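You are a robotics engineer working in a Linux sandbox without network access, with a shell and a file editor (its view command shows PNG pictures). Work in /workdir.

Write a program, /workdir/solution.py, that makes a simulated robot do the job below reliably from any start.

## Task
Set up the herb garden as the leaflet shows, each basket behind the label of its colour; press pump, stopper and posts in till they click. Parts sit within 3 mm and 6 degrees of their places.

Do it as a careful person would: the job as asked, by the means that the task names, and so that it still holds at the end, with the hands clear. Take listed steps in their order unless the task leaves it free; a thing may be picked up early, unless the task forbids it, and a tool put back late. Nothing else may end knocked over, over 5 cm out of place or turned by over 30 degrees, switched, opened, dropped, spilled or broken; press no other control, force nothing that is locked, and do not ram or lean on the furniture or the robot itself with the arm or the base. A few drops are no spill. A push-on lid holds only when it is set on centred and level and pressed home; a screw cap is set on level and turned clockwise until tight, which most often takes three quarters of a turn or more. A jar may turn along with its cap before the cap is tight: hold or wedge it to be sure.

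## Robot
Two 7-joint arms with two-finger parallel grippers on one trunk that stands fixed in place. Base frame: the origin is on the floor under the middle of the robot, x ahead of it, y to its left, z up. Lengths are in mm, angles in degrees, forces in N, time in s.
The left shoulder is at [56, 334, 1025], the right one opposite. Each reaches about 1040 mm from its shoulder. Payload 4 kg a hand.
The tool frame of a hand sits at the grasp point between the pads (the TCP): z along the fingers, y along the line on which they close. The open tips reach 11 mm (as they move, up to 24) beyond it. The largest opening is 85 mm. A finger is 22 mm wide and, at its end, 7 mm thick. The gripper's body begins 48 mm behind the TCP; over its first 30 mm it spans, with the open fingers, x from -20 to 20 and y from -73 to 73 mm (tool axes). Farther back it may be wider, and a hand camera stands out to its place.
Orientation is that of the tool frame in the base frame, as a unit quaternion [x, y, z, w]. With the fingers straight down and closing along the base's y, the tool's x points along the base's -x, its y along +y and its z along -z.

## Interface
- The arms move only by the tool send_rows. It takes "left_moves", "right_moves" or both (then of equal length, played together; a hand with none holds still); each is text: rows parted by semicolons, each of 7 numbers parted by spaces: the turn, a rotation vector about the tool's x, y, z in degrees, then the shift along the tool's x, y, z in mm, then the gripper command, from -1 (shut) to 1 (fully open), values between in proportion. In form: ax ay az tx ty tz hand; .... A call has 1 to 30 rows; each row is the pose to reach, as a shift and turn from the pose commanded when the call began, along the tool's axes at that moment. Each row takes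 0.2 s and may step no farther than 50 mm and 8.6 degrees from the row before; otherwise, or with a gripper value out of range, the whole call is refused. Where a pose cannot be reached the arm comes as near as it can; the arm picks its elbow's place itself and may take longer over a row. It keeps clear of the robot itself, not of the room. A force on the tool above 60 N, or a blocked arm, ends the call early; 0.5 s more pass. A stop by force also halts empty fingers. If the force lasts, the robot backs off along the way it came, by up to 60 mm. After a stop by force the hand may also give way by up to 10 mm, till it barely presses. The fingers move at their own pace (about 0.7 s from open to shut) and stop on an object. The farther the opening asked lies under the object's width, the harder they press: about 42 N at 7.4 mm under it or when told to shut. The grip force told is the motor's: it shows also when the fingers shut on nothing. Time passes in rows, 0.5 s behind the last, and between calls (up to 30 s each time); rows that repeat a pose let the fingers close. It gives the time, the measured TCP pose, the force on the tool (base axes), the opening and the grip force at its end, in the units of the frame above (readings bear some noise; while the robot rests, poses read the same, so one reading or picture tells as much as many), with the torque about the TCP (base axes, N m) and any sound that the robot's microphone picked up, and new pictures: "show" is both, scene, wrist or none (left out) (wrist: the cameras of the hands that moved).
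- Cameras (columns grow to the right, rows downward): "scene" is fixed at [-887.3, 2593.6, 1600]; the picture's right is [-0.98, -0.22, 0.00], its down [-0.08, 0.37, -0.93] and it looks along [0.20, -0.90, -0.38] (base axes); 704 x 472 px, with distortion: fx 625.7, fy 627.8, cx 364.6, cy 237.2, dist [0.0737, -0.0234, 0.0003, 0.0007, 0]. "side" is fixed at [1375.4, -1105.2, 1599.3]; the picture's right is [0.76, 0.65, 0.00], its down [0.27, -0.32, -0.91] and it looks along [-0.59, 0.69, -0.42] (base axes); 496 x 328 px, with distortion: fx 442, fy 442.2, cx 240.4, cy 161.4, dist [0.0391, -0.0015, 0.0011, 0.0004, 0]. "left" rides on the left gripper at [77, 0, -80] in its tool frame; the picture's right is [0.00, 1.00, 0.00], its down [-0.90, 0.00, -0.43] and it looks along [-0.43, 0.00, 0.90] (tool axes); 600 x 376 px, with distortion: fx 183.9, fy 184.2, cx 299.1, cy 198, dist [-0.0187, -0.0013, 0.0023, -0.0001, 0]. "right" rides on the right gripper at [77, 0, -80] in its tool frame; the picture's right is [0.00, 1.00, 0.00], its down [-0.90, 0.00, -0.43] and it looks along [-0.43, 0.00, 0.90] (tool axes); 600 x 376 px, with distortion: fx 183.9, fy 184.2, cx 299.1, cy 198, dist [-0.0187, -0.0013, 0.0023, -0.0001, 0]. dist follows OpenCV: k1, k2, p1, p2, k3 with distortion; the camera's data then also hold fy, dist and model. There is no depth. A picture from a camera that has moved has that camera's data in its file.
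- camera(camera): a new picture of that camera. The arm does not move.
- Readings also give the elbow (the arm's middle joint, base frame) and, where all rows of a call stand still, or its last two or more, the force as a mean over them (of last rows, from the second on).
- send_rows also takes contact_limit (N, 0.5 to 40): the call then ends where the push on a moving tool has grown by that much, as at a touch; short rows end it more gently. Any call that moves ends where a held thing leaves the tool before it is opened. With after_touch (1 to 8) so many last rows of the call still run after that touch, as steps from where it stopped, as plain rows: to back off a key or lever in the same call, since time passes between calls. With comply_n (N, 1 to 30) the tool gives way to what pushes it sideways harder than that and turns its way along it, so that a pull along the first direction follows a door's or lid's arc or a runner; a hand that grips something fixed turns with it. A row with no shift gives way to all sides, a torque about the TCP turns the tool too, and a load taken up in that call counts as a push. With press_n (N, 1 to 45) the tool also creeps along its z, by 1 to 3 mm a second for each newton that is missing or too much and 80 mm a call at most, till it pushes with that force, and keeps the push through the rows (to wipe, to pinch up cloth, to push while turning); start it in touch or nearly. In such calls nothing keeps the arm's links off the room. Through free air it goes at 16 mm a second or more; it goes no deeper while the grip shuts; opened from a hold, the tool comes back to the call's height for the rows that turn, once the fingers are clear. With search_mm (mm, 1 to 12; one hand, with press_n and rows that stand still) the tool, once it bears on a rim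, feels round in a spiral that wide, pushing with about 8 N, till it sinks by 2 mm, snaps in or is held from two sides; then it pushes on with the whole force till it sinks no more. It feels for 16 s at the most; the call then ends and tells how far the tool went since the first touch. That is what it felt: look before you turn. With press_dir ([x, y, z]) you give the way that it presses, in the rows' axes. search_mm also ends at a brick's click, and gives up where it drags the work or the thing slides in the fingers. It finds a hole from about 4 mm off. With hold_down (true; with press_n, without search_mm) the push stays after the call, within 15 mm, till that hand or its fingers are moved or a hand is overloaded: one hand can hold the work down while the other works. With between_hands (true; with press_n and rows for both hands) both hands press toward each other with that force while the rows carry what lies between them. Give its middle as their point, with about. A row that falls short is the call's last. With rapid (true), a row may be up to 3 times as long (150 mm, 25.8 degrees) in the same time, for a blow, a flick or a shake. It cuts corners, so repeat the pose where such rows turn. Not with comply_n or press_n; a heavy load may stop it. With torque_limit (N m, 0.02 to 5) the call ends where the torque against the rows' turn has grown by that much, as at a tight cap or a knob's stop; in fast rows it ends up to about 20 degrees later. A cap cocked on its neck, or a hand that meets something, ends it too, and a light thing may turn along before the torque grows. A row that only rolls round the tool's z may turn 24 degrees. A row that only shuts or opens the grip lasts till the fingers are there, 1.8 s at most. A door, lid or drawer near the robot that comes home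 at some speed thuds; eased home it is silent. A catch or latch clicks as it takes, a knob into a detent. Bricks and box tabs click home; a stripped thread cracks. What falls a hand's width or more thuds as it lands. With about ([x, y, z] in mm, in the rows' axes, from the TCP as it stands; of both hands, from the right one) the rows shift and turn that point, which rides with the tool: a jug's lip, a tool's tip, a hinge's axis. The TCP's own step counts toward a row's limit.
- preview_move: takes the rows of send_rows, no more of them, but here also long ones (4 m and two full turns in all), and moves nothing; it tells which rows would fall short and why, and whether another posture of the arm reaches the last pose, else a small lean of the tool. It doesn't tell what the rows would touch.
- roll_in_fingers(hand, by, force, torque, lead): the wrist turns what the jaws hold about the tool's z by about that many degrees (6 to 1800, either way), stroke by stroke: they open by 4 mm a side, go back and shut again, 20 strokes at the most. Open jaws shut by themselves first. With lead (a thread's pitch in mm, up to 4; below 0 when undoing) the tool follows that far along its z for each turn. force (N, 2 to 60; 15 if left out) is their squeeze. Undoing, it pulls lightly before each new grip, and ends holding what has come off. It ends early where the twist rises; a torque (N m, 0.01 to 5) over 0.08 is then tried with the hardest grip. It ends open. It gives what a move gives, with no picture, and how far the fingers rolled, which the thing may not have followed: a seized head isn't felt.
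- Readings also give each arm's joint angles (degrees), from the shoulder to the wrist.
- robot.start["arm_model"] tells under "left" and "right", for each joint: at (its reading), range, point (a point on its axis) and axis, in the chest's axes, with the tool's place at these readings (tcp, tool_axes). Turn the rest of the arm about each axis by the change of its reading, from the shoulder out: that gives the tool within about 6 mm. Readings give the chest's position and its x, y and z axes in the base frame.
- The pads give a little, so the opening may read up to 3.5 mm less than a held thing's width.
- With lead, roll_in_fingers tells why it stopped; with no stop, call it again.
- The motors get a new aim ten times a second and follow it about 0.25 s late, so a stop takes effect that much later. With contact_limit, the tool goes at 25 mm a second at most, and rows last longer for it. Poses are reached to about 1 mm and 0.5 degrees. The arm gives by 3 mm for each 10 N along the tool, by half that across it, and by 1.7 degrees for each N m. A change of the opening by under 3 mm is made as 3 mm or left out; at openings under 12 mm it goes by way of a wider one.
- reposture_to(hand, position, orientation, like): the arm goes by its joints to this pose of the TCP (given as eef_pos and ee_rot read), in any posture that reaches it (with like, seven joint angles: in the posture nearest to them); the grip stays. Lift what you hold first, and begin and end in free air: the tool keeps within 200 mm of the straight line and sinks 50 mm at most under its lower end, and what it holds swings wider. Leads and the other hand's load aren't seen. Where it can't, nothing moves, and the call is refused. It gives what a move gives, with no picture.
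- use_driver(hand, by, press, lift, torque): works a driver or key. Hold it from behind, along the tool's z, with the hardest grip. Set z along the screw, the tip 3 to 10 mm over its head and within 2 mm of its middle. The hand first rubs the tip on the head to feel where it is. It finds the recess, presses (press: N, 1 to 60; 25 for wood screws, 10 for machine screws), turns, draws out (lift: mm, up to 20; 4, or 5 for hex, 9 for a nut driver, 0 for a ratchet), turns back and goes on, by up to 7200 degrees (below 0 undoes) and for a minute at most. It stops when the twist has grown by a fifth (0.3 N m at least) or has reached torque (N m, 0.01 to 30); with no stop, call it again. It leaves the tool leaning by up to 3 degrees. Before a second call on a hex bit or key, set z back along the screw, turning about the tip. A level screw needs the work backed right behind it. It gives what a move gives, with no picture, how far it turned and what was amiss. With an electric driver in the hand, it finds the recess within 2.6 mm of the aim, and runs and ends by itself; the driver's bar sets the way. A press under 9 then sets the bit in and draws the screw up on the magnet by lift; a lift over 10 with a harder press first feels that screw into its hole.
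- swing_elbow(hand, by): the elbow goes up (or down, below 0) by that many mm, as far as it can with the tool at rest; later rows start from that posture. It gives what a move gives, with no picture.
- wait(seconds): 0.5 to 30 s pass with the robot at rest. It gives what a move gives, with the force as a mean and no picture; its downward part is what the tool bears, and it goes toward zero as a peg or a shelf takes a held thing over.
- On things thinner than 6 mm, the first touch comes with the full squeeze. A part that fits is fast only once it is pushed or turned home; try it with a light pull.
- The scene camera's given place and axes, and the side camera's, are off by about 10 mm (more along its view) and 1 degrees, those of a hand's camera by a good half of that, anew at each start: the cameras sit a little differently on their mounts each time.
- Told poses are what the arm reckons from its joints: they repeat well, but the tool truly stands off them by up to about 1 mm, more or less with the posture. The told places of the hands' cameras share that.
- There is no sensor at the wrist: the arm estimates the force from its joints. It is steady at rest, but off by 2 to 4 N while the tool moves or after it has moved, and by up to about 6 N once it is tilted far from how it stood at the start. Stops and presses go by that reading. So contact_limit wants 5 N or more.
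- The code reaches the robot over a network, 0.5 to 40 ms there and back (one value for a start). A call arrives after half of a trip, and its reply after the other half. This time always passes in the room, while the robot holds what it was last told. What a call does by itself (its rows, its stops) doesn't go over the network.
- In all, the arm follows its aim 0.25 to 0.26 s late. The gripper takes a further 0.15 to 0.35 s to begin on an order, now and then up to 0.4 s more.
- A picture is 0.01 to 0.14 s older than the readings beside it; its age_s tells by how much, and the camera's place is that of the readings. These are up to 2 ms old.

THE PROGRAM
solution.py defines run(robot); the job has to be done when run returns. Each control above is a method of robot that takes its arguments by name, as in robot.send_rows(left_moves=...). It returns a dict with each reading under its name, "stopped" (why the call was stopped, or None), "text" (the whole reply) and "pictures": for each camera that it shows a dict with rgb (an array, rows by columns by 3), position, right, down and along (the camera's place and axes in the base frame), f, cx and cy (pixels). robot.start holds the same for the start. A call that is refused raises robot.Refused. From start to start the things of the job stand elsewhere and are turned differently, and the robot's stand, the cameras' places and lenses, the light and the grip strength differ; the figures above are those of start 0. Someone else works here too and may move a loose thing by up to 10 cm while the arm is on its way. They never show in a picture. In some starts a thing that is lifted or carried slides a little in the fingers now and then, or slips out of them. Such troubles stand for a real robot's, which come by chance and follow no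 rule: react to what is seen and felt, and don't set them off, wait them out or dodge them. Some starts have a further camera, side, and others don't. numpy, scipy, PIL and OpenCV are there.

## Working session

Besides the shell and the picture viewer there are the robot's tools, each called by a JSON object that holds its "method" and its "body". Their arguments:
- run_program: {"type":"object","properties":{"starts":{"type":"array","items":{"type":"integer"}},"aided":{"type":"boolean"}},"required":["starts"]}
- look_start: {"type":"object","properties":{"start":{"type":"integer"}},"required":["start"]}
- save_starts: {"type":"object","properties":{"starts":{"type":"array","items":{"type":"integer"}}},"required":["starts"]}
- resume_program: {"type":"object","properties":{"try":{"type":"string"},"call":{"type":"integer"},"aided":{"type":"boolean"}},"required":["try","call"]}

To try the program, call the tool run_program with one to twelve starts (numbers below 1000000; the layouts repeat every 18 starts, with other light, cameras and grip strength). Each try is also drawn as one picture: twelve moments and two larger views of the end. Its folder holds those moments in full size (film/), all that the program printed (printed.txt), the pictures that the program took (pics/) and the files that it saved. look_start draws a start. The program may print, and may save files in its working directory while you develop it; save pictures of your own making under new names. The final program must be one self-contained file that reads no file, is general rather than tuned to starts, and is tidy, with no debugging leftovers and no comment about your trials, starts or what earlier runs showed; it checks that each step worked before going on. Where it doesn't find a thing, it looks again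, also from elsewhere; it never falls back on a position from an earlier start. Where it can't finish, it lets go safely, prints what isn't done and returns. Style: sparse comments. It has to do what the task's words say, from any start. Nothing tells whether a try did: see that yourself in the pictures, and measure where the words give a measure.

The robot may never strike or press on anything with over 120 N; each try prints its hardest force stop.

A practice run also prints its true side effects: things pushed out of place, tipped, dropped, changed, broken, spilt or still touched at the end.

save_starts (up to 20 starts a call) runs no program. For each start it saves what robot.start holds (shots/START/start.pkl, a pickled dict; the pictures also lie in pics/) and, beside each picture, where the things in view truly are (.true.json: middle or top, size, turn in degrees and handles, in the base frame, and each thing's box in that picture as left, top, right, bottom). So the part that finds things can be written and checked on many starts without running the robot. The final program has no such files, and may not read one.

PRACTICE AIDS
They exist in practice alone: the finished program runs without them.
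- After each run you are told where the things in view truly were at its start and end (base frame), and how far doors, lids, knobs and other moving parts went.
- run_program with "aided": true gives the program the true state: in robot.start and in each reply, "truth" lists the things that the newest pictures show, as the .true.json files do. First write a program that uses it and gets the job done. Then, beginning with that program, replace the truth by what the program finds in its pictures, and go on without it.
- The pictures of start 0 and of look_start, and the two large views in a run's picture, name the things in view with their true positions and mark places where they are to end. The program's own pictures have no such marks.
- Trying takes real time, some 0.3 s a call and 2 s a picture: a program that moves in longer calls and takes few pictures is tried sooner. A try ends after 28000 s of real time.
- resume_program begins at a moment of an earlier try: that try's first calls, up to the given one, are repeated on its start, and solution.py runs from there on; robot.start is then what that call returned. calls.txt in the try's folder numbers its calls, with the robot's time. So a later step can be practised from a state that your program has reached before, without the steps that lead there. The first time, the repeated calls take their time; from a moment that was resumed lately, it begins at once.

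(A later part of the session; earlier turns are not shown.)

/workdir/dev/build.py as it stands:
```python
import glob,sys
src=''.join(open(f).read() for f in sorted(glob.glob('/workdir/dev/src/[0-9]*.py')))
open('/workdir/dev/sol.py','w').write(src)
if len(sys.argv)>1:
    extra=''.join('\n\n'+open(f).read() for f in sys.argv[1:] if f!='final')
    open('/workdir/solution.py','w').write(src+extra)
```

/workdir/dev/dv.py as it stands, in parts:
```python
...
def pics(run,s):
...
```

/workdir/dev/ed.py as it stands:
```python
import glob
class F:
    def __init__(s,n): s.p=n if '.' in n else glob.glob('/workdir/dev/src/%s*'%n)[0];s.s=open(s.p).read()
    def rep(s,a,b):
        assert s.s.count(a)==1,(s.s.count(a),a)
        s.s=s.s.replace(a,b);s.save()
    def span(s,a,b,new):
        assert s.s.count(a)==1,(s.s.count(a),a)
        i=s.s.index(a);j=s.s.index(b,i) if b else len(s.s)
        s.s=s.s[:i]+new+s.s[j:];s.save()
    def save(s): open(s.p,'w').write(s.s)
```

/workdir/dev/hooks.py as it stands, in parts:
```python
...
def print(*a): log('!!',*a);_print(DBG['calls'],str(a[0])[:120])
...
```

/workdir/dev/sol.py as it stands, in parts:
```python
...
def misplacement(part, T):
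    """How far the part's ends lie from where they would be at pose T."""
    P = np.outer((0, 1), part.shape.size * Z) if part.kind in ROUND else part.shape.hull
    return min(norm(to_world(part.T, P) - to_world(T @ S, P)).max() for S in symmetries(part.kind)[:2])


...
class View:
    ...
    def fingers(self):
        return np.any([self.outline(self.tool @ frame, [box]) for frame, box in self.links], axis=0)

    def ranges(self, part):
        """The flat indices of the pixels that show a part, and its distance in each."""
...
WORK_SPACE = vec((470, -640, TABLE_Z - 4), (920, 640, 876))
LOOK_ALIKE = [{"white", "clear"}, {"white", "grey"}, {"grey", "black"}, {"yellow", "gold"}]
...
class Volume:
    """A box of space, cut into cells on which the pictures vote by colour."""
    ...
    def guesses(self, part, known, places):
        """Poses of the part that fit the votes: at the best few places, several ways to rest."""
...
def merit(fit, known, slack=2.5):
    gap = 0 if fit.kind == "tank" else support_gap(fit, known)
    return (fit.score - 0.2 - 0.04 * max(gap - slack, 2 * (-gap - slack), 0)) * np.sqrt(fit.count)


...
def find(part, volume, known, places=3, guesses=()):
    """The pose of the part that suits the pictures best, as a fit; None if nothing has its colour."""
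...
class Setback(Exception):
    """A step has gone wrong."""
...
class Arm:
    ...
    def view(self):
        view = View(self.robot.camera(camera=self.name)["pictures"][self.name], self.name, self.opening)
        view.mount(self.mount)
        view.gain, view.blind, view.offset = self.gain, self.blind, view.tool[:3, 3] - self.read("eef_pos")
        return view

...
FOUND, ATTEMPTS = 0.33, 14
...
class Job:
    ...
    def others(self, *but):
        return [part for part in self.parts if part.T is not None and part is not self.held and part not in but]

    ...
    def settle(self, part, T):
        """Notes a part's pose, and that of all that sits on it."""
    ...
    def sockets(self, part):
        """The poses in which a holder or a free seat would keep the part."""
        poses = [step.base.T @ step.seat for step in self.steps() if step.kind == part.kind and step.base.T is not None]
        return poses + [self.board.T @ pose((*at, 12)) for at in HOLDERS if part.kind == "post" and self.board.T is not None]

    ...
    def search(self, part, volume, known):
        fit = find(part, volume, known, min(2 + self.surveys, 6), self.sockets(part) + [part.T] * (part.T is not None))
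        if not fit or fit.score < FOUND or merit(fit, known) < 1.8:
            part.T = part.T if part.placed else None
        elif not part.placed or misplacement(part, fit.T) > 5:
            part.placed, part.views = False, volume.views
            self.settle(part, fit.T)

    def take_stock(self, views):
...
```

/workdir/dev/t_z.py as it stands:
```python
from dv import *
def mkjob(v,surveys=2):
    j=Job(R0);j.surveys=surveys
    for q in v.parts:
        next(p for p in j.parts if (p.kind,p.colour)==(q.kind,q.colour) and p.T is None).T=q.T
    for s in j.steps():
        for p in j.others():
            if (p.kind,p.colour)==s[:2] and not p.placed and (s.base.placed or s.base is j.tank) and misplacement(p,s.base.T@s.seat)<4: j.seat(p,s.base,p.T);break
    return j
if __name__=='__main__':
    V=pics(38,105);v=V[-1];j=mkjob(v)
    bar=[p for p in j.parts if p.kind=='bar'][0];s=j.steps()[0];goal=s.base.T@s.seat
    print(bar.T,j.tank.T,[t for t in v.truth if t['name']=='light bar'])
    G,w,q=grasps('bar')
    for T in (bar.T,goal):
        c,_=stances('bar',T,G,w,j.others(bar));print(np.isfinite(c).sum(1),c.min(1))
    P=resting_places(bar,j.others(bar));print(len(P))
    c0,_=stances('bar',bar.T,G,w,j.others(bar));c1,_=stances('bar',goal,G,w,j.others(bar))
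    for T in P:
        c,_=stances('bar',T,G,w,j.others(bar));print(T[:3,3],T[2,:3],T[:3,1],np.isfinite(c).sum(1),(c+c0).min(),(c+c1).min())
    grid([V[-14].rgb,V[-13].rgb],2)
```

View /workdir/tmp/a.png

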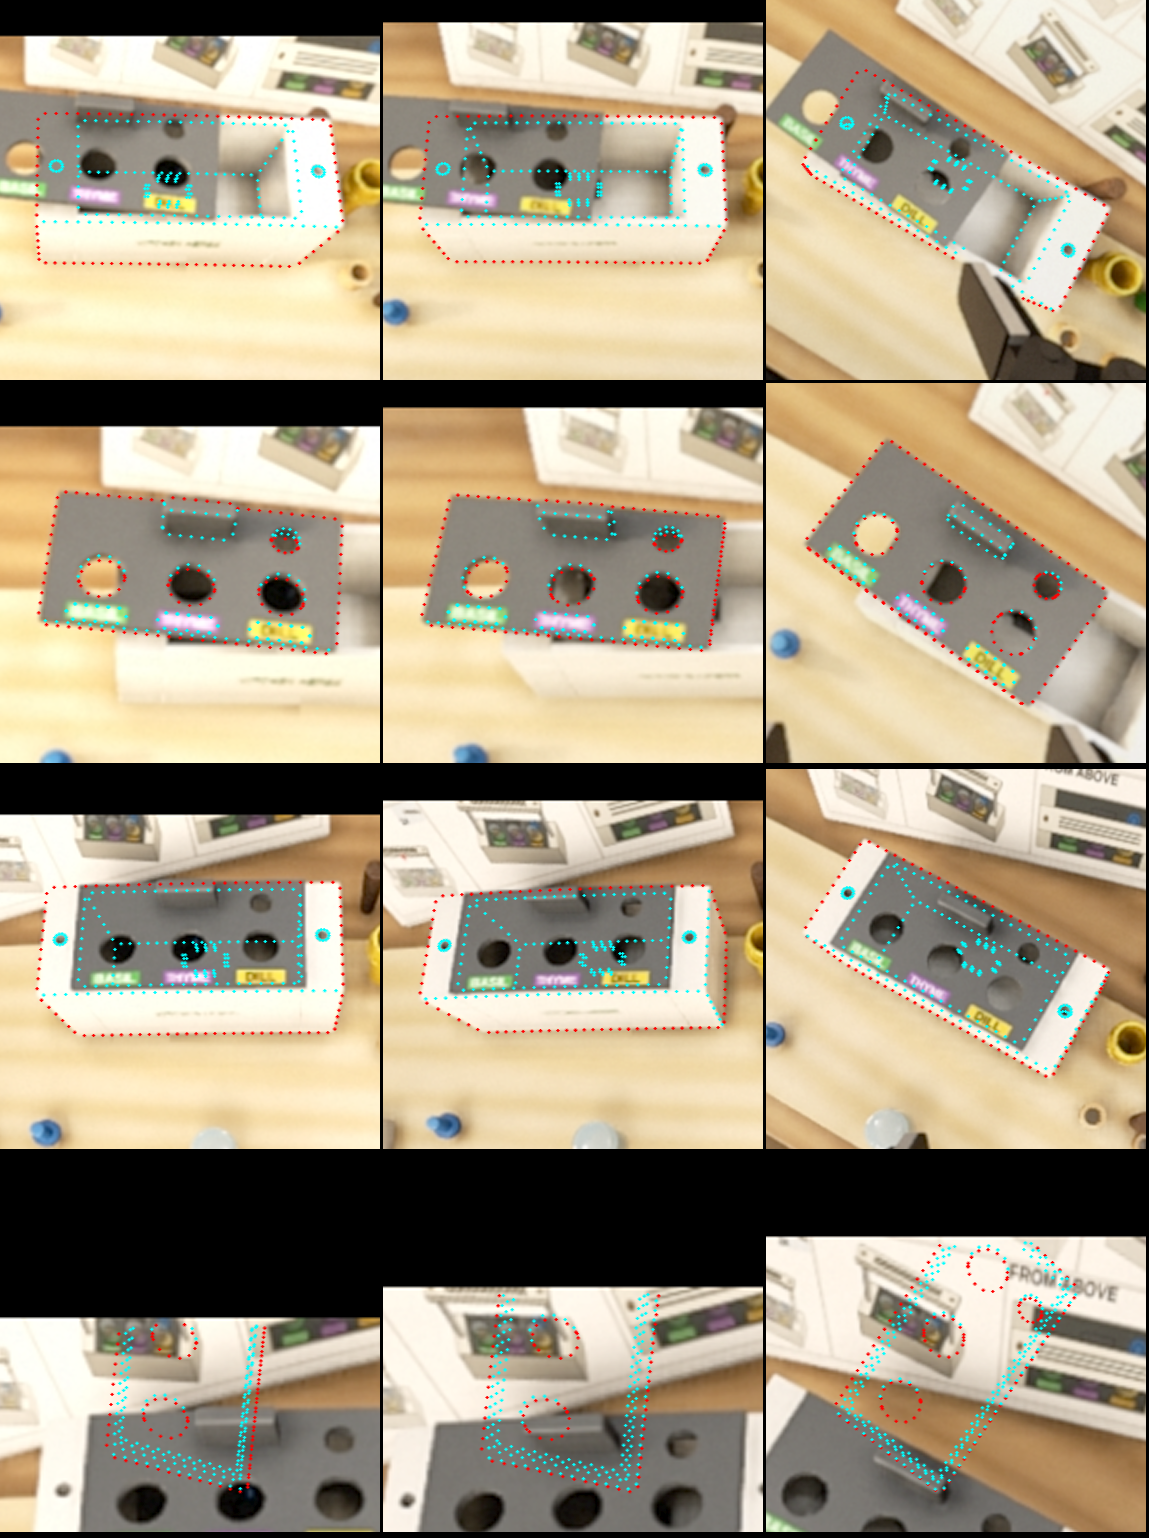

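```bash
cd /workdir/dev && cat > e.py <<'E'
from ed import F
f=F('55')
f.span("            free = np.where(view.fingers, 0, 9999)","            seen = sum(np.ix_",'''            free, masked = np.full(view.fingers.size, 9999, np.float32), view.fingers.flatten()
            for part in known:
                pixels, distance = view.ranges(part)
                nearer = distance < free[pixels]
                free[pixels[nearer]] = distance[nearer]
                masked[pixels[nearer]] = any(c == colour or {c, colour} in LOOK_ALIKE for c in part.colours)
            free[masked | view.fingers.ravel()] = free[0] = 0
''')
f.rep("free, masked = np.full(view.fingers.size, 9999, np.float32), view.fingers.flatten()","free, masked = np.full(view.fingers.size, 9999, np.float32), np.zeros(view.fingers.size, bool)")
f=F('80')
f.span("    def search(self, part, volume, known):","    def take_stock",'''    def search(self, part, volume, known):
        places = min(2 + self.surveys, 6)
        fit = find(part, volume, known, places, self.sockets(part) + [part.T] * (part.T is not None))
        if not convincing(fit, known) and known:
            # It may lie on something of a like colour.
            fit = find(part, volume, known, 0, volume.guesses(part, [self.board], places))
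        if not convincing(fit, known):
            part.T = part.T if part.placed or part is self.tank else None
        elif not part.placed or misplacement(part, fit.T) > 5:
            part.placed, part.views = False, volume.views
            self.settle(part, fit.T)

''')
f.rep('''        if fit.score < FOUND:
            raise Setback(f"the {part.name} is not where it was")
''','''        if fit.score < FOUND:
            part.T = None
            raise Setback(f"the {part.name} is not where it was")
''')
f.rep("FOUND, ATTEMPTS = 0.33, 14","ATTEMPTS = 14")
f=F('55')
f.rep("LOOK_ALIKE = [","FOUND = 0.33\nLOOK_ALIKE = [")
f.rep('''def outlet_seen(''','''def convincing(fit, known):
    return fit is not None and fit.score > FOUND and merit(fit, known) > 1.8


def outlet_seen(''')
E
python e.py; cat > t_w.py <<'E'
from t_z import *
for s in (102,103):
    V=pics(38,s)
    k=next(k for k in range(20,len(V)) if all(v.tag=='look' for v in V[k:k+16]) and V[k].call>(230 if s==102 else 0) and not any(p.kind=='deck' for p in V[k].parts))
    W=V[k:k+16];j=mkjob(W[0]);t=time.time()
    j.take_stock(W);print(s,j.tank.centre,j.deck.T is not None and j.deck.centre,[p.name for p in j.parts if p.T is None],time.time()-t)
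    vol=Volume(W,*WORK_SPACE);kn=j.others(j.deck)
    d=find(j.deck,vol,kn,0,vol.guesses(j.deck,[j.board],4));print('unmasked',d.score,d.centre)
E
python t_w.py; cat allstock.sh t_stock.py
```

```text
102 [752.6  -65.47 764.59] [758.01  15.92 811.33] [] 26.032889366149902
unmasked 0.5378190945026388 [758.01  15.92 811.33]
103 [753.56 136.45 764.16] [754.77 136.54 803.64] [] 25.301640033721924
unmasked 0.5308952822297269 [754.77 136.54 803.64]
(python t_stock.py 0:74 0:28 0:4 0:35 0:17 0:12 0:7 0:23 0:2 0:3 0:5 0:8 0:68 > /tmp/a.txt 2>&1 &) ; sleep 4; python t_stock.py 0:0 0:1 0:9 0:11 0:13 0:15 0:16 0:24 0:27 0:31 0:34 0:47; sleep 45; cat /tmp/a.txt
from dv import *
class R: 
    start={f'{h}_{k}':v for h in HANDS for k,v in (('eef_pos',[0,0,0]),('ee_rot',[0,0,0,1]))}
def test(V,name):
    S=scene(V);j=Job(R);j.surveys=1;t=time.time();j.take_stock(V);out=[];sc=[]
    for r in j.parts:
        if r.T is None: out.append(r.name+' LOST');continue
        if r.kind=='board': continue
        p=min([p for p in S if p.kind==r.kind and p.colour==r.colour],key=lambda p:norm(p.centre-r.centre))
        f=refine(r,V,j.others(r),freedom((.1,.1,.1),(.1,.1,.1)),(.7,));sc.append('%s%.0f/%.0f'%(r.kind[:2],100*f.score,support_gap(r,j.others(r))))
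        if norm(r.centre-p.centre)>3.5 or abs(angle(r.T[:3,2],Z)-p.truth['tilt'])>5 or r.kind in('deck','tank') and misplacement(r,p.T)>4: out.append('%s %s tilt %.0f/%d'%(r.name,r.centre-p.centre,angle(r.T[:3,2],Z),p.truth['tilt']))
    print(name,'%.0fs'%(time.time()-t),' '.join(sc),out,flush=True)
    pickle.dump([(p.kind,p.colour,p.T) for p in j.others()],open(f'/workdir/tmp/det{int(name.split(":")[1])%18}.pkl','wb'))
for a in sys.argv[1:]:
    run,s=map(int,a.split(':'))
    if run==0: V=surv(s)
    elif run==9: V=views(9,s);balance(V)
    else: V=pics(run,s)[:16]
    test(V,a)
```

```bash
cd /workdir/dev && python build.py hooks.py
```

```text
(no output)
```

{"method": "run_program", "body": {"starts": [200,207,212,213,214,215]}}

```text
start 200: the program ran to its end; ended at 858 s after 655 calls; force stops 0; side effects: none; picture: runs/039_start200/film.png
truly, at the start (base frame, mm): grow deck middle [740.0, 365.0, 746.0], turned -90.0 degrees; basil basket middle [757.0, -166.0, 756.0], turned -170.0 degrees; peat plug middle [863.0, 113.0, 743.0], turned 2.0 degrees; clear dome middle [582.0, 7.0, 747.0], turned 169.0 degrees; thyme basket middle [765.0, -247.0, 756.0], turned -90.0 degrees; peat plug middle [685.0, -175.0, 755.0], turned -90.0 degrees; clear dome middle [775.0, -384.0, 735.0], turned -16.0 degrees; dill basket middle [765.0, -103.0, 756.0], turned -90.0 degrees; peat plug middle [645.0, -365.0, 743.0], turned 162.0 degrees; clear dome middle [578.0, -293.0, 747.0], turned 134.0 degrees; light bar middle [567.0, 240.0, 740.0], turned -92.0 degrees; water pump middle [643.0, 441.0, 745.0], turned -147.0 degrees; filler stopper middle [640.0, 365.0, 743.0], turned -90.0 degrees; lamp post middle [760.0, -313.0, 801.0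], turned -90.0 degrees; lamp post middle [685.0, -313.0, 801.0], turned -90.0 degrees; garden board middle [670.0, 85.0, 735.0], turned -90.0 degrees
truly, at the end (base frame, mm): grow deck middle [754.0, 85.0, 804.0], turned -90.0 degrees; basil basket middle [741.0, 149.0, 789.0], turned -156.0 degrees; peat plug middle [739.0, 23.0, 792.0], turned -13.0 degrees; clear dome middle [741.0, 149.0, 819.0], turned 156.0 degrees; thyme basket middle [741.0, 86.0, 789.0], turned -31.0 degrees; peat plug middle [740.0, 149.0, 792.0], turned -59.0 degrees; clear dome middle [739.0, 23.0, 819.0], turned -18.0 degrees; dill basket middle [740.0, 22.0, 789.0], turned -75.0 degrees; peat plug middle [741.0, 85.0, 792.0], turned 180.0 degrees; clear dome middle [741.0, 86.0, 819.0], turned 149.0 degrees; light bar middle [754.0, 85.0, 908.0], turned -90.0 degrees; water pump middle [777.0, 85.0, 756.0], turned 90.0 degrees; filler stopper middle [783.0, 21.0, 807.0], turned -105.0 degrees; lamp post middle [754.0, 204.0, 848.0], turned -44.0 degrees; lamp post middle [754.0, -34.0, 848.0], turned -60.0 degrees
68 pump: the pump has gone
655 The herb garden is set up.

start 207: the program ran to its end; ended at 912 s after 696 calls; force stops 0; side effects: none; picture: runs/039_start207/film.png
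truly, at the start (base frame, mm): grow deck middle [785.0, 379.0, 746.0], turned -171.0 degrees; basil basket middle [765.0, -225.0, 756.0], turned -90.0 degrees; peat plug middle [856.0, -120.0, 743.0], turned -49.0 degrees; clear dome middle [532.0, -132.0, 747.0], turned 105.0 degrees; thyme basket middle [765.0, -297.0, 756.0], turned -90.0 degrees; peat plug middle [646.0, -218.0, 755.0], turned 58.0 degrees; clear dome middle [657.0, -421.0, 735.0], turned 61.0 degrees; dill basket middle [765.0, -153.0, 756.0], turned -90.0 degrees; peat plug middle [751.0, -432.0, 743.0], turned -76.0 degrees; clear dome middle [619.0, -345.0, 747.0], turned -177.0 degrees; light bar middle [558.0, 368.0, 740.0], turned 94.0 degrees; water pump middle [612.0, 135.0, 745.0], turned -80.0 degrees; filler stopper middle [542.0, 127.0, 743.0], turned -115.0 degrees; lamp post middle [760.0, -363.0, 801.0], turned -90.0 degrees; lamp post middle [685.0, -363.0, 801.0], turned -90.0 degrees; garden board middle [670.0, 35.0, 735.0], turned -90.0 degrees
truly, at the end (base frame, mm): grow deck middle [755.0, 35.0, 804.0], turned -90.0 degrees; basil basket middle [742.0, 98.0, 789.0], turned -75.0 degrees; peat plug middle [741.0, 35.0, 792.0], turned -18.0 degrees; clear dome middle [742.0, 98.0, 819.0], turned 72.0 degrees; thyme basket middle [742.0, 34.0, 789.0], turned -29.0 degrees; peat plug middle [742.0, 98.0, 792.0], turned 74.0 degrees; clear dome middle [743.0, -29.0, 819.0], turned -2.0 degrees; dill basket middle [742.0, -29.0, 789.0], turned -88.0 degrees; peat plug middle [742.0, -29.0, 792.0], turned -103.0 degrees; clear dome middle [743.0, 35.0, 819.0], turned -163.0 degrees; light bar middle [754.0, 35.0, 908.0], turned 90.0 degrees; water pump middle [777.0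, 35.0, 756.0], turned 90.0 degrees; filler stopper middle [784.0, -29.0, 807.0], turned -145.0 degrees; lamp post middle [754.0, 154.0, 848.0], turned -60.0 degrees; lamp post middle [754.0, -84.0, 848.0], turned -75.0 degrees
323 plug: the fingers missed the plug
696 The herb garden is set up.

start 212: the program ran to its end; ended at 796 s after 581 calls; force stops 0; side effects: none; picture: runs/039_start212/film.png
truly, at the start (base frame, mm): grow deck middle [754.0, 439.0, 746.0], turned -11.0 degrees; basil basket middle [765.0, -175.0, 756.0], turned -90.0 degrees; peat plug middle [715.0, -142.0, 755.0], turned -74.0 degrees; clear dome middle [554.0, -200.0, 747.0], turned 7.0 degrees; thyme basket middle [765.0, -247.0, 756.0], turned -90.0 degrees; peat plug middle [855.0, -24.0, 743.0], turned 49.0 degrees; clear dome middle [722.0, -375.0, 735.0], turned -102.0 degrees; dill basket middle [765.0, -103.0, 756.0], turned -90.0 degrees; peat plug middle [635.0, -290.0, 755.0], turned -167.0 degrees; clear dome middle [632.0, -196.0, 747.0], turned 11.0 degrees; light bar middle [570.0, 355.0, 740.0], turned -90.0 degrees; water pump middle [566.0, 171.0, 745.0], turned -90.0 degrees; filler stopper middle [629.0, 328.0, 743.0], turned -161.0 degrees; lamp post middle [760.0, -313.0, 801.0], turned -90.0 degrees; lamp post middle [685.0, -313.0, 801.0], turned -90.0 degrees; garden board middle [670.0, 85.0, 735.0], turned -90.0 degrees
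truly, at the end (base frame, mm): grow deck middle [755.0, 84.0, 804.0], turned -90.0 degrees; basil basket middle [741.0, 148.0, 789.0], turned -76.0 degrees; peat plug middle [741.0, 149.0, 792.0], turned -59.0 degrees; clear dome middle [741.0, 148.0, 819.0], turned 24.0 degrees; thyme basket middle [741.0, 84.0, 789.0], turned -33.0 degrees; peat plug middle [742.0, 20.0, 792.0], turned 64.0 degrees; clear dome middle [743.0, 20.0, 819.0], turned -132.0 degrees; dill basket middle [742.0, 20.0, 789.0], turned -72.0 degrees; peat plug middle [741.0, 84.0, 792.0], turned -124.0 degrees; clear dome middle [742.0, 84.0, 819.0], turned 11.0 degrees; light bar middle [755.0, 85.0, 908.0], turned 90.0 degrees; filler stopper middle [784.0, 20.0, 807.0], turned -176.0 degrees; lamp post middle [754.0, 204.0, 848.0], turned -45.0 degrees; lamp post middle [754.0, -34.0, 848.0], turned -60.0 degrees
581 The herb garden is set up.

start 213: the program ran to its end; ended at 795 s after 598 calls; force stops 0; side effects: none; picture: runs/039_start213/film.png
truly, at the start (base frame, mm): grow deck middle [742.0, 314.0, 746.0], turned -90.0 degrees; basil basket middle [765.0, -325.0, 756.0], turned -90.0 degrees; peat plug middle [646.0, -215.0, 755.0], turned -63.0 degrees; clear dome middle [575.0, 13.0, 747.0], turned 137.0 degrees; thyme basket middle [765.0, -397.0, 756.0], turned -90.0 degrees; peat plug middle [706.0, -283.0, 755.0], turned 63.0 degrees; clear dome middle [577.0, -459.0, 747.0], turned 158.0 degrees; dill basket middle [765.0, -253.0, 756.0], turned -90.0 degrees; peat plug middle [703.0, -428.0, 755.0], turned 66.0 degrees; clear dome middle [759.0, -518.0, 741.0], turned -37.0 degrees; light bar middle [570.0, 205.0, 740.0], turned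 -90.0 degrees; water pump middle [581.0, -73.0, 745.0], turned 130.0 degrees; filler stopper middle [640.0, 110.0, 743.0], turned 14.0 degrees; lamp post middle [760.0, -463.0, 801.0], turned -90.0 degrees; lamp post middle [685.0, -463.0, 801.0], turned -90.0 degrees; garden board middle [670.0, -65.0, 735.0], turned -90.0 degrees
truly, at the end (base frame, mm): grow deck middle [754.0, -65.0, 804.0], turned -90.0 degrees; basil basket middle [741.0, 0.0, 789.0], turned -57.0 degrees; peat plug middle [740.0, 0.0, 792.0], turned -48.0 degrees; clear dome middle [740.0, 0.0, 819.0], turned 139.0 degrees; thyme basket middle [740.0, -64.0, 789.0], turned -45.0 degrees; peat plug middle [740.0, -64.0, 792.0], turned 78.0 degrees; clear dome middle [740.0, -63.0, 819.0], turned -125.0 degrees; dill basket middle [741.0, -129.0, 789.0], turned -91.0 degrees; peat plug middle [741.0, -130.0, 792.0], turned 155.0 degrees; clear dome middle [741.0, -129.0, 819.0], turned -8.0 degrees; light bar middle [754.0, -66.0, 908.0], turned -90.0 degrees; water pump middle [777.0, -65.0, 756.0], turned 90.0 degrees; filler stopper middle [783.0, -129.0, 807.0], turned -1.0 degrees; lamp post middle [754.0, -184.0, 848.0], turned -61.0 degrees; lamp post middle [754.0, 54.0, 848.0], turned -45.0 degrees
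598 The herb garden is set up.

start 214: the program ran to its end; ended at 809 s after 614 calls; force stops 0; side effects: none; picture: runs/039_start214/film.png
truly, at the start (base frame, mm): grow deck middle [739.0, 418.0, 746.0], turned -92.0 degrees; basil basket middle [765.0, -175.0, 756.0], turned -90.0 degrees; peat plug middle [841.0, -141.0, 743.0], turned 43.0 degrees; clear dome middle [521.0, -77.0, 744.0], turned 57.0 degrees; thyme basket middle [765.0, -247.0, 756.0], turned -90.0 degrees; peat plug middle [672.0, -155.0, 755.0], turned 94.0 degrees; clear dome middle [685.0, -237.0, 747.0], turned -105.0 degrees; dill basket middle [743.0, -96.0, 756.0], turned -175.0 degrees; peat plug middle [596.0, -356.0, 743.0], turned 80.0 degrees; clear dome middle [595.0, -275.0, 747.0], turned -90.0 degrees; light bar middle [570.0, 355.0, 740.0], turned -90.0 degrees; water pump middle [539.0, 145.0, 745.0], turned -5.0 degrees; filler stopper middle [574.0, 30.0, 743.0], turned -93.0 degrees; lamp post middle [760.0, -313.0, 801.0], turned -90.0 degrees; lamp post middle [685.0, -313.0, 801.0], turned -90.0 degrees; garden board middle [670.0, 85.0, 735.0], turned -90.0 degrees
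truly, at the end (base frame, mm): grow deck middle [754.0, 85.0, 804.0], turned -89.0 degrees; basil basket middle [741.0, 150.0, 789.0], turned -74.0 degrees; peat plug middle [742.0, 85.0, 792.0], turned 75.0 degrees; clear dome middle [742.0, 148.0, 819.0], turned 21.0 degrees; thyme basket middle [741.0, 86.0, 789.0], turned -28.0 degrees; peat plug middle [741.0, 148.0, 793.0], turned 121.0 degrees; clear dome middle [741.0, 22.0, 819.0], turned -42.0 degrees; dill basket middle [742.0, 21.0, 789.0], turned -175.0 degrees; peat plug middle [742.0, 21.0, 792.0], turned 112.0 degrees; clear dome middle [741.0, 85.0, 819.0], turned -74.0 degrees; light bar middle [755.0, 84.0, 908.0], turned 90.0 degrees; water pump middle [777.0, 85.0, 756.0], turned 91.0 degrees; filler stopper middle [784.0, 21.0, 807.0], turned -107.0 degrees; lamp post middle [754.0, 204.0, 848.0], turned -60.0 degrees; lamp post middle [754.0, -34.0, 848.0], turned -60.0 degrees
614 The herb garden is set up.

start 215: the program ran to its end; ended at 1225 s after 834 calls; force stops 0; side effects: none; picture: runs/039_start215/film.png
truly, at the start (base frame, mm): grow deck middle [684.0, 394.0, 746.0], turned -35.0 degrees; basil basket middle [765.0, -225.0, 756.0], turned -90.0 degrees; peat plug middle [663.0, -111.0, 755.0], turned -150.0 degrees; clear dome middle [556.0, -146.0, 747.0], turned 108.0 degrees; thyme basket middle [787.0, -301.0, 756.0], turned -100.0 degrees; peat plug middle [852.0, -169.0, 743.0], turned 160.0 degrees; clear dome middle [626.0, -229.0, 747.0], turned 65.0 degrees; dill basket middle [765.0, -153.0, 756.0], turned -90.0 degrees; peat plug middle [615.0, -297.0, 755.0], turned 42.0 degrees; clear dome middle [625.0, -461.0, 735.0],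 turned -176.0 degrees; light bar middle [520.0, 215.0, 736.0], turned -91.0 degrees; water pump middle [598.0, 238.0, 745.0], turned 133.0 degrees; filler stopper middle [610.0, 151.0, 743.0], turned 96.0 degrees; lamp post middle [760.0, -363.0, 801.0], turned -90.0 degrees; lamp post middle [685.0, -363.0, 801.0], turned -90.0 degrees
truly, at the end (base frame, mm): grow deck middle [755.0, 35.0, 804.0], turned -90.0 degrees; basil basket middle [742.0, 100.0, 789.0], turned -76.0 degrees; peat plug middle [741.0, 100.0, 792.0], turned -151.0 degrees; clear dome middle [741.0, 99.0, 819.0], turned 124.0 degrees; thyme basket middle [741.0, 35.0, 789.0], turned -26.0 degrees; peat plug middle [741.0, -28.0, 792.0], turned 159.0 degrees; clear dome middle [741.0, 35.0, 819.0], turned 94.0 degrees; dill basket middle [741.0, -28.0, 789.0], turned -90.0 degrees; peat plug middle [741.0, 35.0, 792.0], turned 74.0 degrees; clear dome middle [742.0, -28.0, 819.0], turned 106.0 degrees; light bar middle [754.0, 35.0, 908.0], turned -90.0 degrees; water pump middle [777.0, 35.0, 756.0], turned 90.0 degrees; filler stopper middle [783.0, -29.0, 807.0], turned 65.0 degrees; lamp post middle [754.0, 154.0, 848.0], turned -56.0 degrees; lamp post middle [754.0, -84.0, 848.0], turned -75.0 degrees
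95 pump: it has left the fingers
519 dome: the dome has gone
834 The herb garden is set up.
```

```bash
cd /workdir; for s in 200 207 212 213 214 215; do echo == $s; grep -E "!!|snap|pop|thud|CONFIRM|HOME|STAGE|end cpu|stock|REFUSED" runs/039_start$s/log.txt | cut -c1-170; done
```

```text
== 200
[56 p16 178s] stock [] [] steps left 15 {'left': (array([-7.3,  7.2,  7. , -0.2,  0.6,  0.2]), array([0.9, 0.9, 0.9]), np.False_), 'right': (array([-1.6,  2.4, -7. , -0.7
[68 p19 220s] !! pump: the pump has gone
[122 p35 288s] stock [] [] steps left 15 
[155 p39 367s]    stop None heard snap
[189 p45 422s]   CONFIRM deck True [-0.4 -0.2 -0.1] mis 0.7 deck 0.65/908 
[217 p49 473s]    stop None heard snap
[251 p55 534s]   CONFIRM green basket True [0.5 0.6 0.4] mis 1.0 basket 0.67/344 
[279 p61 585s]   CONFIRM purple basket True [0.7 0.6 0.5] mis 1.1 basket 0.62/345 
[307 p67 632s]   CONFIRM yellow basket True [-0.8  0.9  0.6] mis 1.4 basket 0.73/347 
[336 p73 693s]   CONFIRM plug True [-0.3 -0.6  0.8] mis 1.4 plug 0.55/86 
[370 p79 754s]   CONFIRM plug True [ 0.2 -0.2  0.7] mis 0.8 plug 0.52/69 
[401 p85 817s]   CONFIRM plug True [-0.1  0.6  0.6] mis 1.1 plug 0.44/86 
[444 p91 910s]   CONFIRM dome True [ 1.  -0.3  0.5] mis 1.3 dome 0.82/213 
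[472 p97 968s]   CONFIRM dome True [-0.1  0.1  0.4] mis 0.6 dome 0.88/208 
[503 p103 1033s]   CONFIRM dome True [-0.3  0.4  1. ] mis 1.3 dome 0.81/190 
[533 p107 1109s]    stop None heard snap
[562 p111 1184s]    stop None heard snap
[603 p119 1269s]   CONFIRM bar True [-0.3 -0.2  0.4] mis 1.3 bar 0.88/1324 
[653 p135 1342s] stock [] [] steps left 0 
[655 p135 1357s] !! The herb garden is set up.
[655 p135 1357s] end cpu 131 rss 426
== 207
[56 p16 178s] stock [] [] steps left 15 {'left': (array([-4.3, -1.3,  4.2,  0.1,  0.4, -0.4]), array([1., 1., 1.]), np.False_), 'right': (array([ 2.2,  1.7, -4.5, -0.1, -
[80 p20 255s]    stop None heard snap
[100 p23 288s]   picked c19 tilt9 tw7 d680 STAGE w 11.9/10.0 f 39.6 [ -8  68 -21  47  24  59 -18] deck 0.62/391
[138 p30 357s]   CONFIRM deck True [ 0.7 -0.2 -0.4] mis 1.2 deck 0.63/973 
[161 p34 397s]    stop None heard snap
[193 p40 447s]   CONFIRM green basket True [0.3 0.4 0.4] mis 0.7 basket 0.65/349 
[221 p46 495s]   CONFIRM purple basket True [0.5 0.1 0.5] mis 0.9 basket 0.60/348 
[249 p52 542s]   CONFIRM yellow basket True [0.6 0.7 0.7] mis 1.3 basket 0.75/355 
[276 p58 601s]   CONFIRM plug True [-0.1 -0.1  0.6] mis 0.7 plug 0.49/69 
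[323 p61 652s] !! plug: the fingers missed the plug
[378 p77 717s] stock [] [] steps left 8 
[409 p83 786s]   CONFIRM plug True [-0.4  0.1  0.6] mis 0.7 plug 0.45/69 
[441 p89 845s]   CONFIRM plug True [-0.9 -0.3  0.7] mis 1.2 plug 0.31/69 
[479 p95 933s]   CONFIRM dome True [ 0.7 -1.3 -0. ] mis 1.7 dome 0.83/198 
[509 p101 996s]   CONFIRM dome True [ 1.4 -0.6  1.1] mis 1.9 dome 0.75/190 
[550 p107 1072s]   CONFIRM dome True [0.8 0.5 1.2] mis 1.6 dome 0.76/192 
[575 p111 1141s]    stop None heard snap
[604 p115 1218s]    stop None heard snap
[642 p123 1297s]   CONFIRM bar True [-0.   0.   0.2] mis 1.0 bar 0.82/1389 
[694 p139 1376s] stock [] [] steps left 0 
[696 p139 1395s] !! The herb garden is set up.
[696 p139 1395s] end cpu 142 rss 451
== 212
[56 p16 179s] stock [] [] steps left 15 {'left': (array([-6.4, -3.1,  7.2,  0.1,  0.3, -0.7]), array([0.9, 0.9, 1. ]), np.False_), 'right': (array([0.2, 2.8, 0.4, 0.2, 0.
[87 p20 268s]    stop None heard snap
[121 p26 328s]   CONFIRM deck True [ 0.7 -0.8 -0.2] mis 1.4 deck 0.64/972 
[150 p30 386s]    stop None heard snap
[185 p36 449s]   CONFIRM green basket True [-0.4  0.7  0.5] mis 1.2 basket 0.64/358 
[214 p42 501s]   CONFIRM purple basket True [0.5 0.3 0.5] mis 0.9 basket 0.63/357 
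[243 p48 553s]   CONFIRM yellow basket True [ 1.2 -0.3  0.4] mis 1.4 basket 0.68/357 
[280 p54 627s]   CONFIRM plug True [ 0.3 -0.2  0.8] mis 1.2 plug 0.58/81 
[313 p60 695s]   CONFIRM plug True [ 0.  -0.7  0.7] mis 1.0 plug 0.52/71 
[340 p66 747s]   CONFIRM plug True [-0.2 -0.4  0.4] mis 0.8 plug 0.39/71 
[373 p72 819s]   CONFIRM dome True [ 0.4 -0.6  0.1] mis 1.0 dome 0.83/214 
[405 p78 889s]   CONFIRM dome True [ 0.6 -0.5  0.2] mis 0.9 dome 0.82/210 
[435 p84 953s]   CONFIRM dome True [ 0.1 -0.3  0.8] mis 1.0 dome 0.81/194 
[460 p88 1015s]    stop None heard snap
[487 p92 1083s]    stop None heard snap
[529 p100 1178s]   CONFIRM bar True [0.5 0.4 0. ] mis 1.1 bar 0.86/1325 
[579 p116 1249s] stock [] [] steps left 0 
[581 p116 1263s] !! The herb garden is set up.
[581 p116 1263s] end cpu 122 rss 361
== 213
[56 p16 181s] stock [] [] steps left 15 {'left': (array([ 6.7,  1.4, -5.3,  0.3, -0.5, -0.2]), array([0.9, 0.9, 0.9]), np.False_), 'right': (array([  0.2,  -0.4, -10.3,  
[71 p19 251s]   picked c28 tilt-19 tw69 d694 STAGE w 40.0/40.0 f 34.4 [ 23  72 -20  41   0  75 -71] pump 0.67/117
[111 p24 335s]    stop None heard snap
[145 p30 397s]   CONFIRM deck True [ 1.   0.2 -0.3] mis 1.4 deck 0.66/1047 
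[175 p34 453s]    stop None heard snap
[207 p40 507s]   CONFIRM green basket True [0.6 0.6 0.1] mis 1.0 basket 0.64/339 
[235 p46 555s]   CONFIRM purple basket True [0.4 1.1 0.2] mis 1.4 basket 0.64/342 
[263 p52 604s]   CONFIRM yellow basket True [0.4 0.2 0.4] mis 0.7 basket 0.75/344 
[290 p58 661s]   CONFIRM plug True [0.  0.4 0.6] mis 1.0 plug 0.43/71 
[329 p64 739s]   CONFIRM plug True [-0.1 -0.   0.6] mis 0.8 plug 0.48/71 
[360 p70 801s]   CONFIRM plug True [ 0.  -0.4  0.5] mis 0.7 plug 0.36/70 
[391 p76 867s]   CONFIRM dome True [-0.8  0.6  0.4] mis 1.2 dome 0.77/187 
[426 p82 946s]   CONFIRM dome True [0.1 0.7 0.5] mis 0.9 dome 0.90/186 
[457 p88 1013s]   CONFIRM dome True [0.3 0.2 0.7] mis 0.8 dome 0.87/188 
[480 p92 1069s]    stop None heard snap
[506 p96 1136s]    stop None heard snap
[544 p104 1209s]   CONFIRM bar True [ 0.2 -0.3  0.2] mis 1.1 bar 0.83/1391 
[596 p120 1282s] stock [] [] steps left 0 
[598 p120 1296s] !! The herb garden is set up.
[598 p120 1296s] end cpu 135 rss 364
== 214
[56 p16 167s] stock [] [] steps left 15 {'left': (array([-6.2,  0.2,  4.7, -0.3,  0.6, -0.1]), array([0.9, 0.9, 0.9]), np.False_), 'right': (array([-2.6, -9. ,  2.2, -0. 
[112 p22 304s]    stop stopped in row 4 (right hand): the arm was blocked (hand on something outside); the commanded pose is now the measured one heard snap
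[113 p22 306s]   CONFIRM pump True [-0.3 -0.4  0.9] mis 1.6 pump 0.59/230 
[143 p28 352s]   CONFIRM deck True [-0.6 -0.5 -0.2] mis 1.4 deck 0.66/935 
[166 p32 398s]    stop None heard snap
[198 p38 450s]   CONFIRM green basket True [0.5 0.6 0.1] mis 1.1 basket 0.65/363 
[226 p44 498s]   CONFIRM purple basket True [0.7 0.6 0. ] mis 1.1 basket 0.62/361 
[255 p50 547s]   CONFIRM yellow basket True [0.7 0.7 0.3] mis 1.3 basket 0.64/369 
[292 p56 627s]   CONFIRM plug True [-0.  -0.8  0.9] mis 1.3 plug 0.52/83 
[326 p62 686s]   CONFIRM plug True [ 1.1 -0.2  0.7] mis 1.7 plug 0.43/87 
[361 p68 750s]   CONFIRM plug True [0.6 0.2 0.5] mis 1.3 plug 0.32/83 
[397 p75 833s]   CONFIRM dome True [ 1.4 -0.8  0.1] mis 1.7 dome 0.84/206 
[432 p81 895s]   CONFIRM dome True [-0.1 -0.2  0.1] mis 0.4 dome 0.86/198 
[462 p87 964s]   CONFIRM dome True [-0.2 -0.3  0.7] mis 0.9 dome 0.84/203 
[493 p91 1043s]    stop stopped in row 1 (right hand): the arm was blocked; the commanded pose is now the measured one heard snap
[520 p95 1107s]    stop None heard snap
[562 p103 1202s]   CONFIRM bar True [-0.1 -0.2  0.5] mis 1.4 bar 0.85/1326 
[612 p119 1277s] stock [] [] steps left 0 
[614 p119 1297s] !! The herb garden is set up.
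[614 p119 1297s] end cpu 131 rss 427
== 215
[56 p16 181s] stock [] [] steps left 15 {'left': (array([ 2.9, -1.4, -1.1, -0.7, -0. ,  0.7]), array([0.9, 0.8, 0.8]), np.False_), 'right': (array([-0.5,  3.9, -0.3, -0.3
[71 p19 244s]   picked c28 tilt-19 tw44 d622 STAGE w 39.9/40.0 f 31.9 [ -6  61 -16  66   0  68 -46] pump 0.76/119
[95 p23 288s] !! pump: it has left the fingers
[148 p39 351s] stock [] [] steps left 15 
[184 p43 424s]    stop None heard snap
[217 p49 474s]   CONFIRM deck True [ 1.2  0.4 -0.7] mis 1.9 deck 0.63/986 
[242 p53 519s]    stop None heard snap
[274 p59 572s]   CONFIRM green basket True [0.3 0.6 0.2] mis 0.8 basket 0.66/357 
[302 p65 623s]   CONFIRM purple basket True [ 0.3 -0.9  0.6] mis 1.4 basket 0.64/357 
[331 p71 672s]   CONFIRM yellow basket True [0.6 0.9 1.1] mis 1.7 basket 0.64/361 
[368 p77 743s]   CONFIRM plug True [-0.2 -0.2  0.4] mis 0.6 plug 0.43/71 
[406 p83 819s]   CONFIRM plug True [ 0.2 -0.1  0.3] mis 0.4 plug 0.49/71 
[438 p89 878s]   CONFIRM plug True [-0.1  1.   0.9] mis 1.5 plug 0.30/73 
[472 p95 955s]   CONFIRM dome True [-0.4 -0.4  0.5] mis 0.9 dome 0.83/193 
[510 p101 1036s]   CONFIRM dome True [-0.3 -0.1  0.6] mis 0.8 dome 0.82/193 
[519 p104 1146s] !! dome: the dome has gone
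[574 p120 1217s] stock [] [] steps left 4 
[599 p123 1356s]   picked c42 tilt20 tw-71 d440 STAGE w 43.7/44.6 f 3.2 [ 19  49  35 110 -20  21 -52] dome 0.72/112
[633 p127 1530s]   picked c31 tilt-80 tw-98 d673 STAGE w 44.3/44.6 f 3.1 [59 81 20 50 69 68 53] dome 0.31/107
[680 p134 1646s]   CONFIRM dome True [ 0.5 -0.4  1.1] mis 1.4 dome 0.81/194 
[707 p138 1721s]    stop None heard snap
[739 p142 1802s]    stop None heard snap
[777 p150 1878s]   CONFIRM bar True [ 0.3  0.4 -0. ] mis 1.3 bar 0.70/1388 
[832 p166 1972s] stock [] [] steps left 0 
[834 p166 1987s] !! The herb garden is set up.
[834 p166 1987s] end cpu 324 rss 462
```

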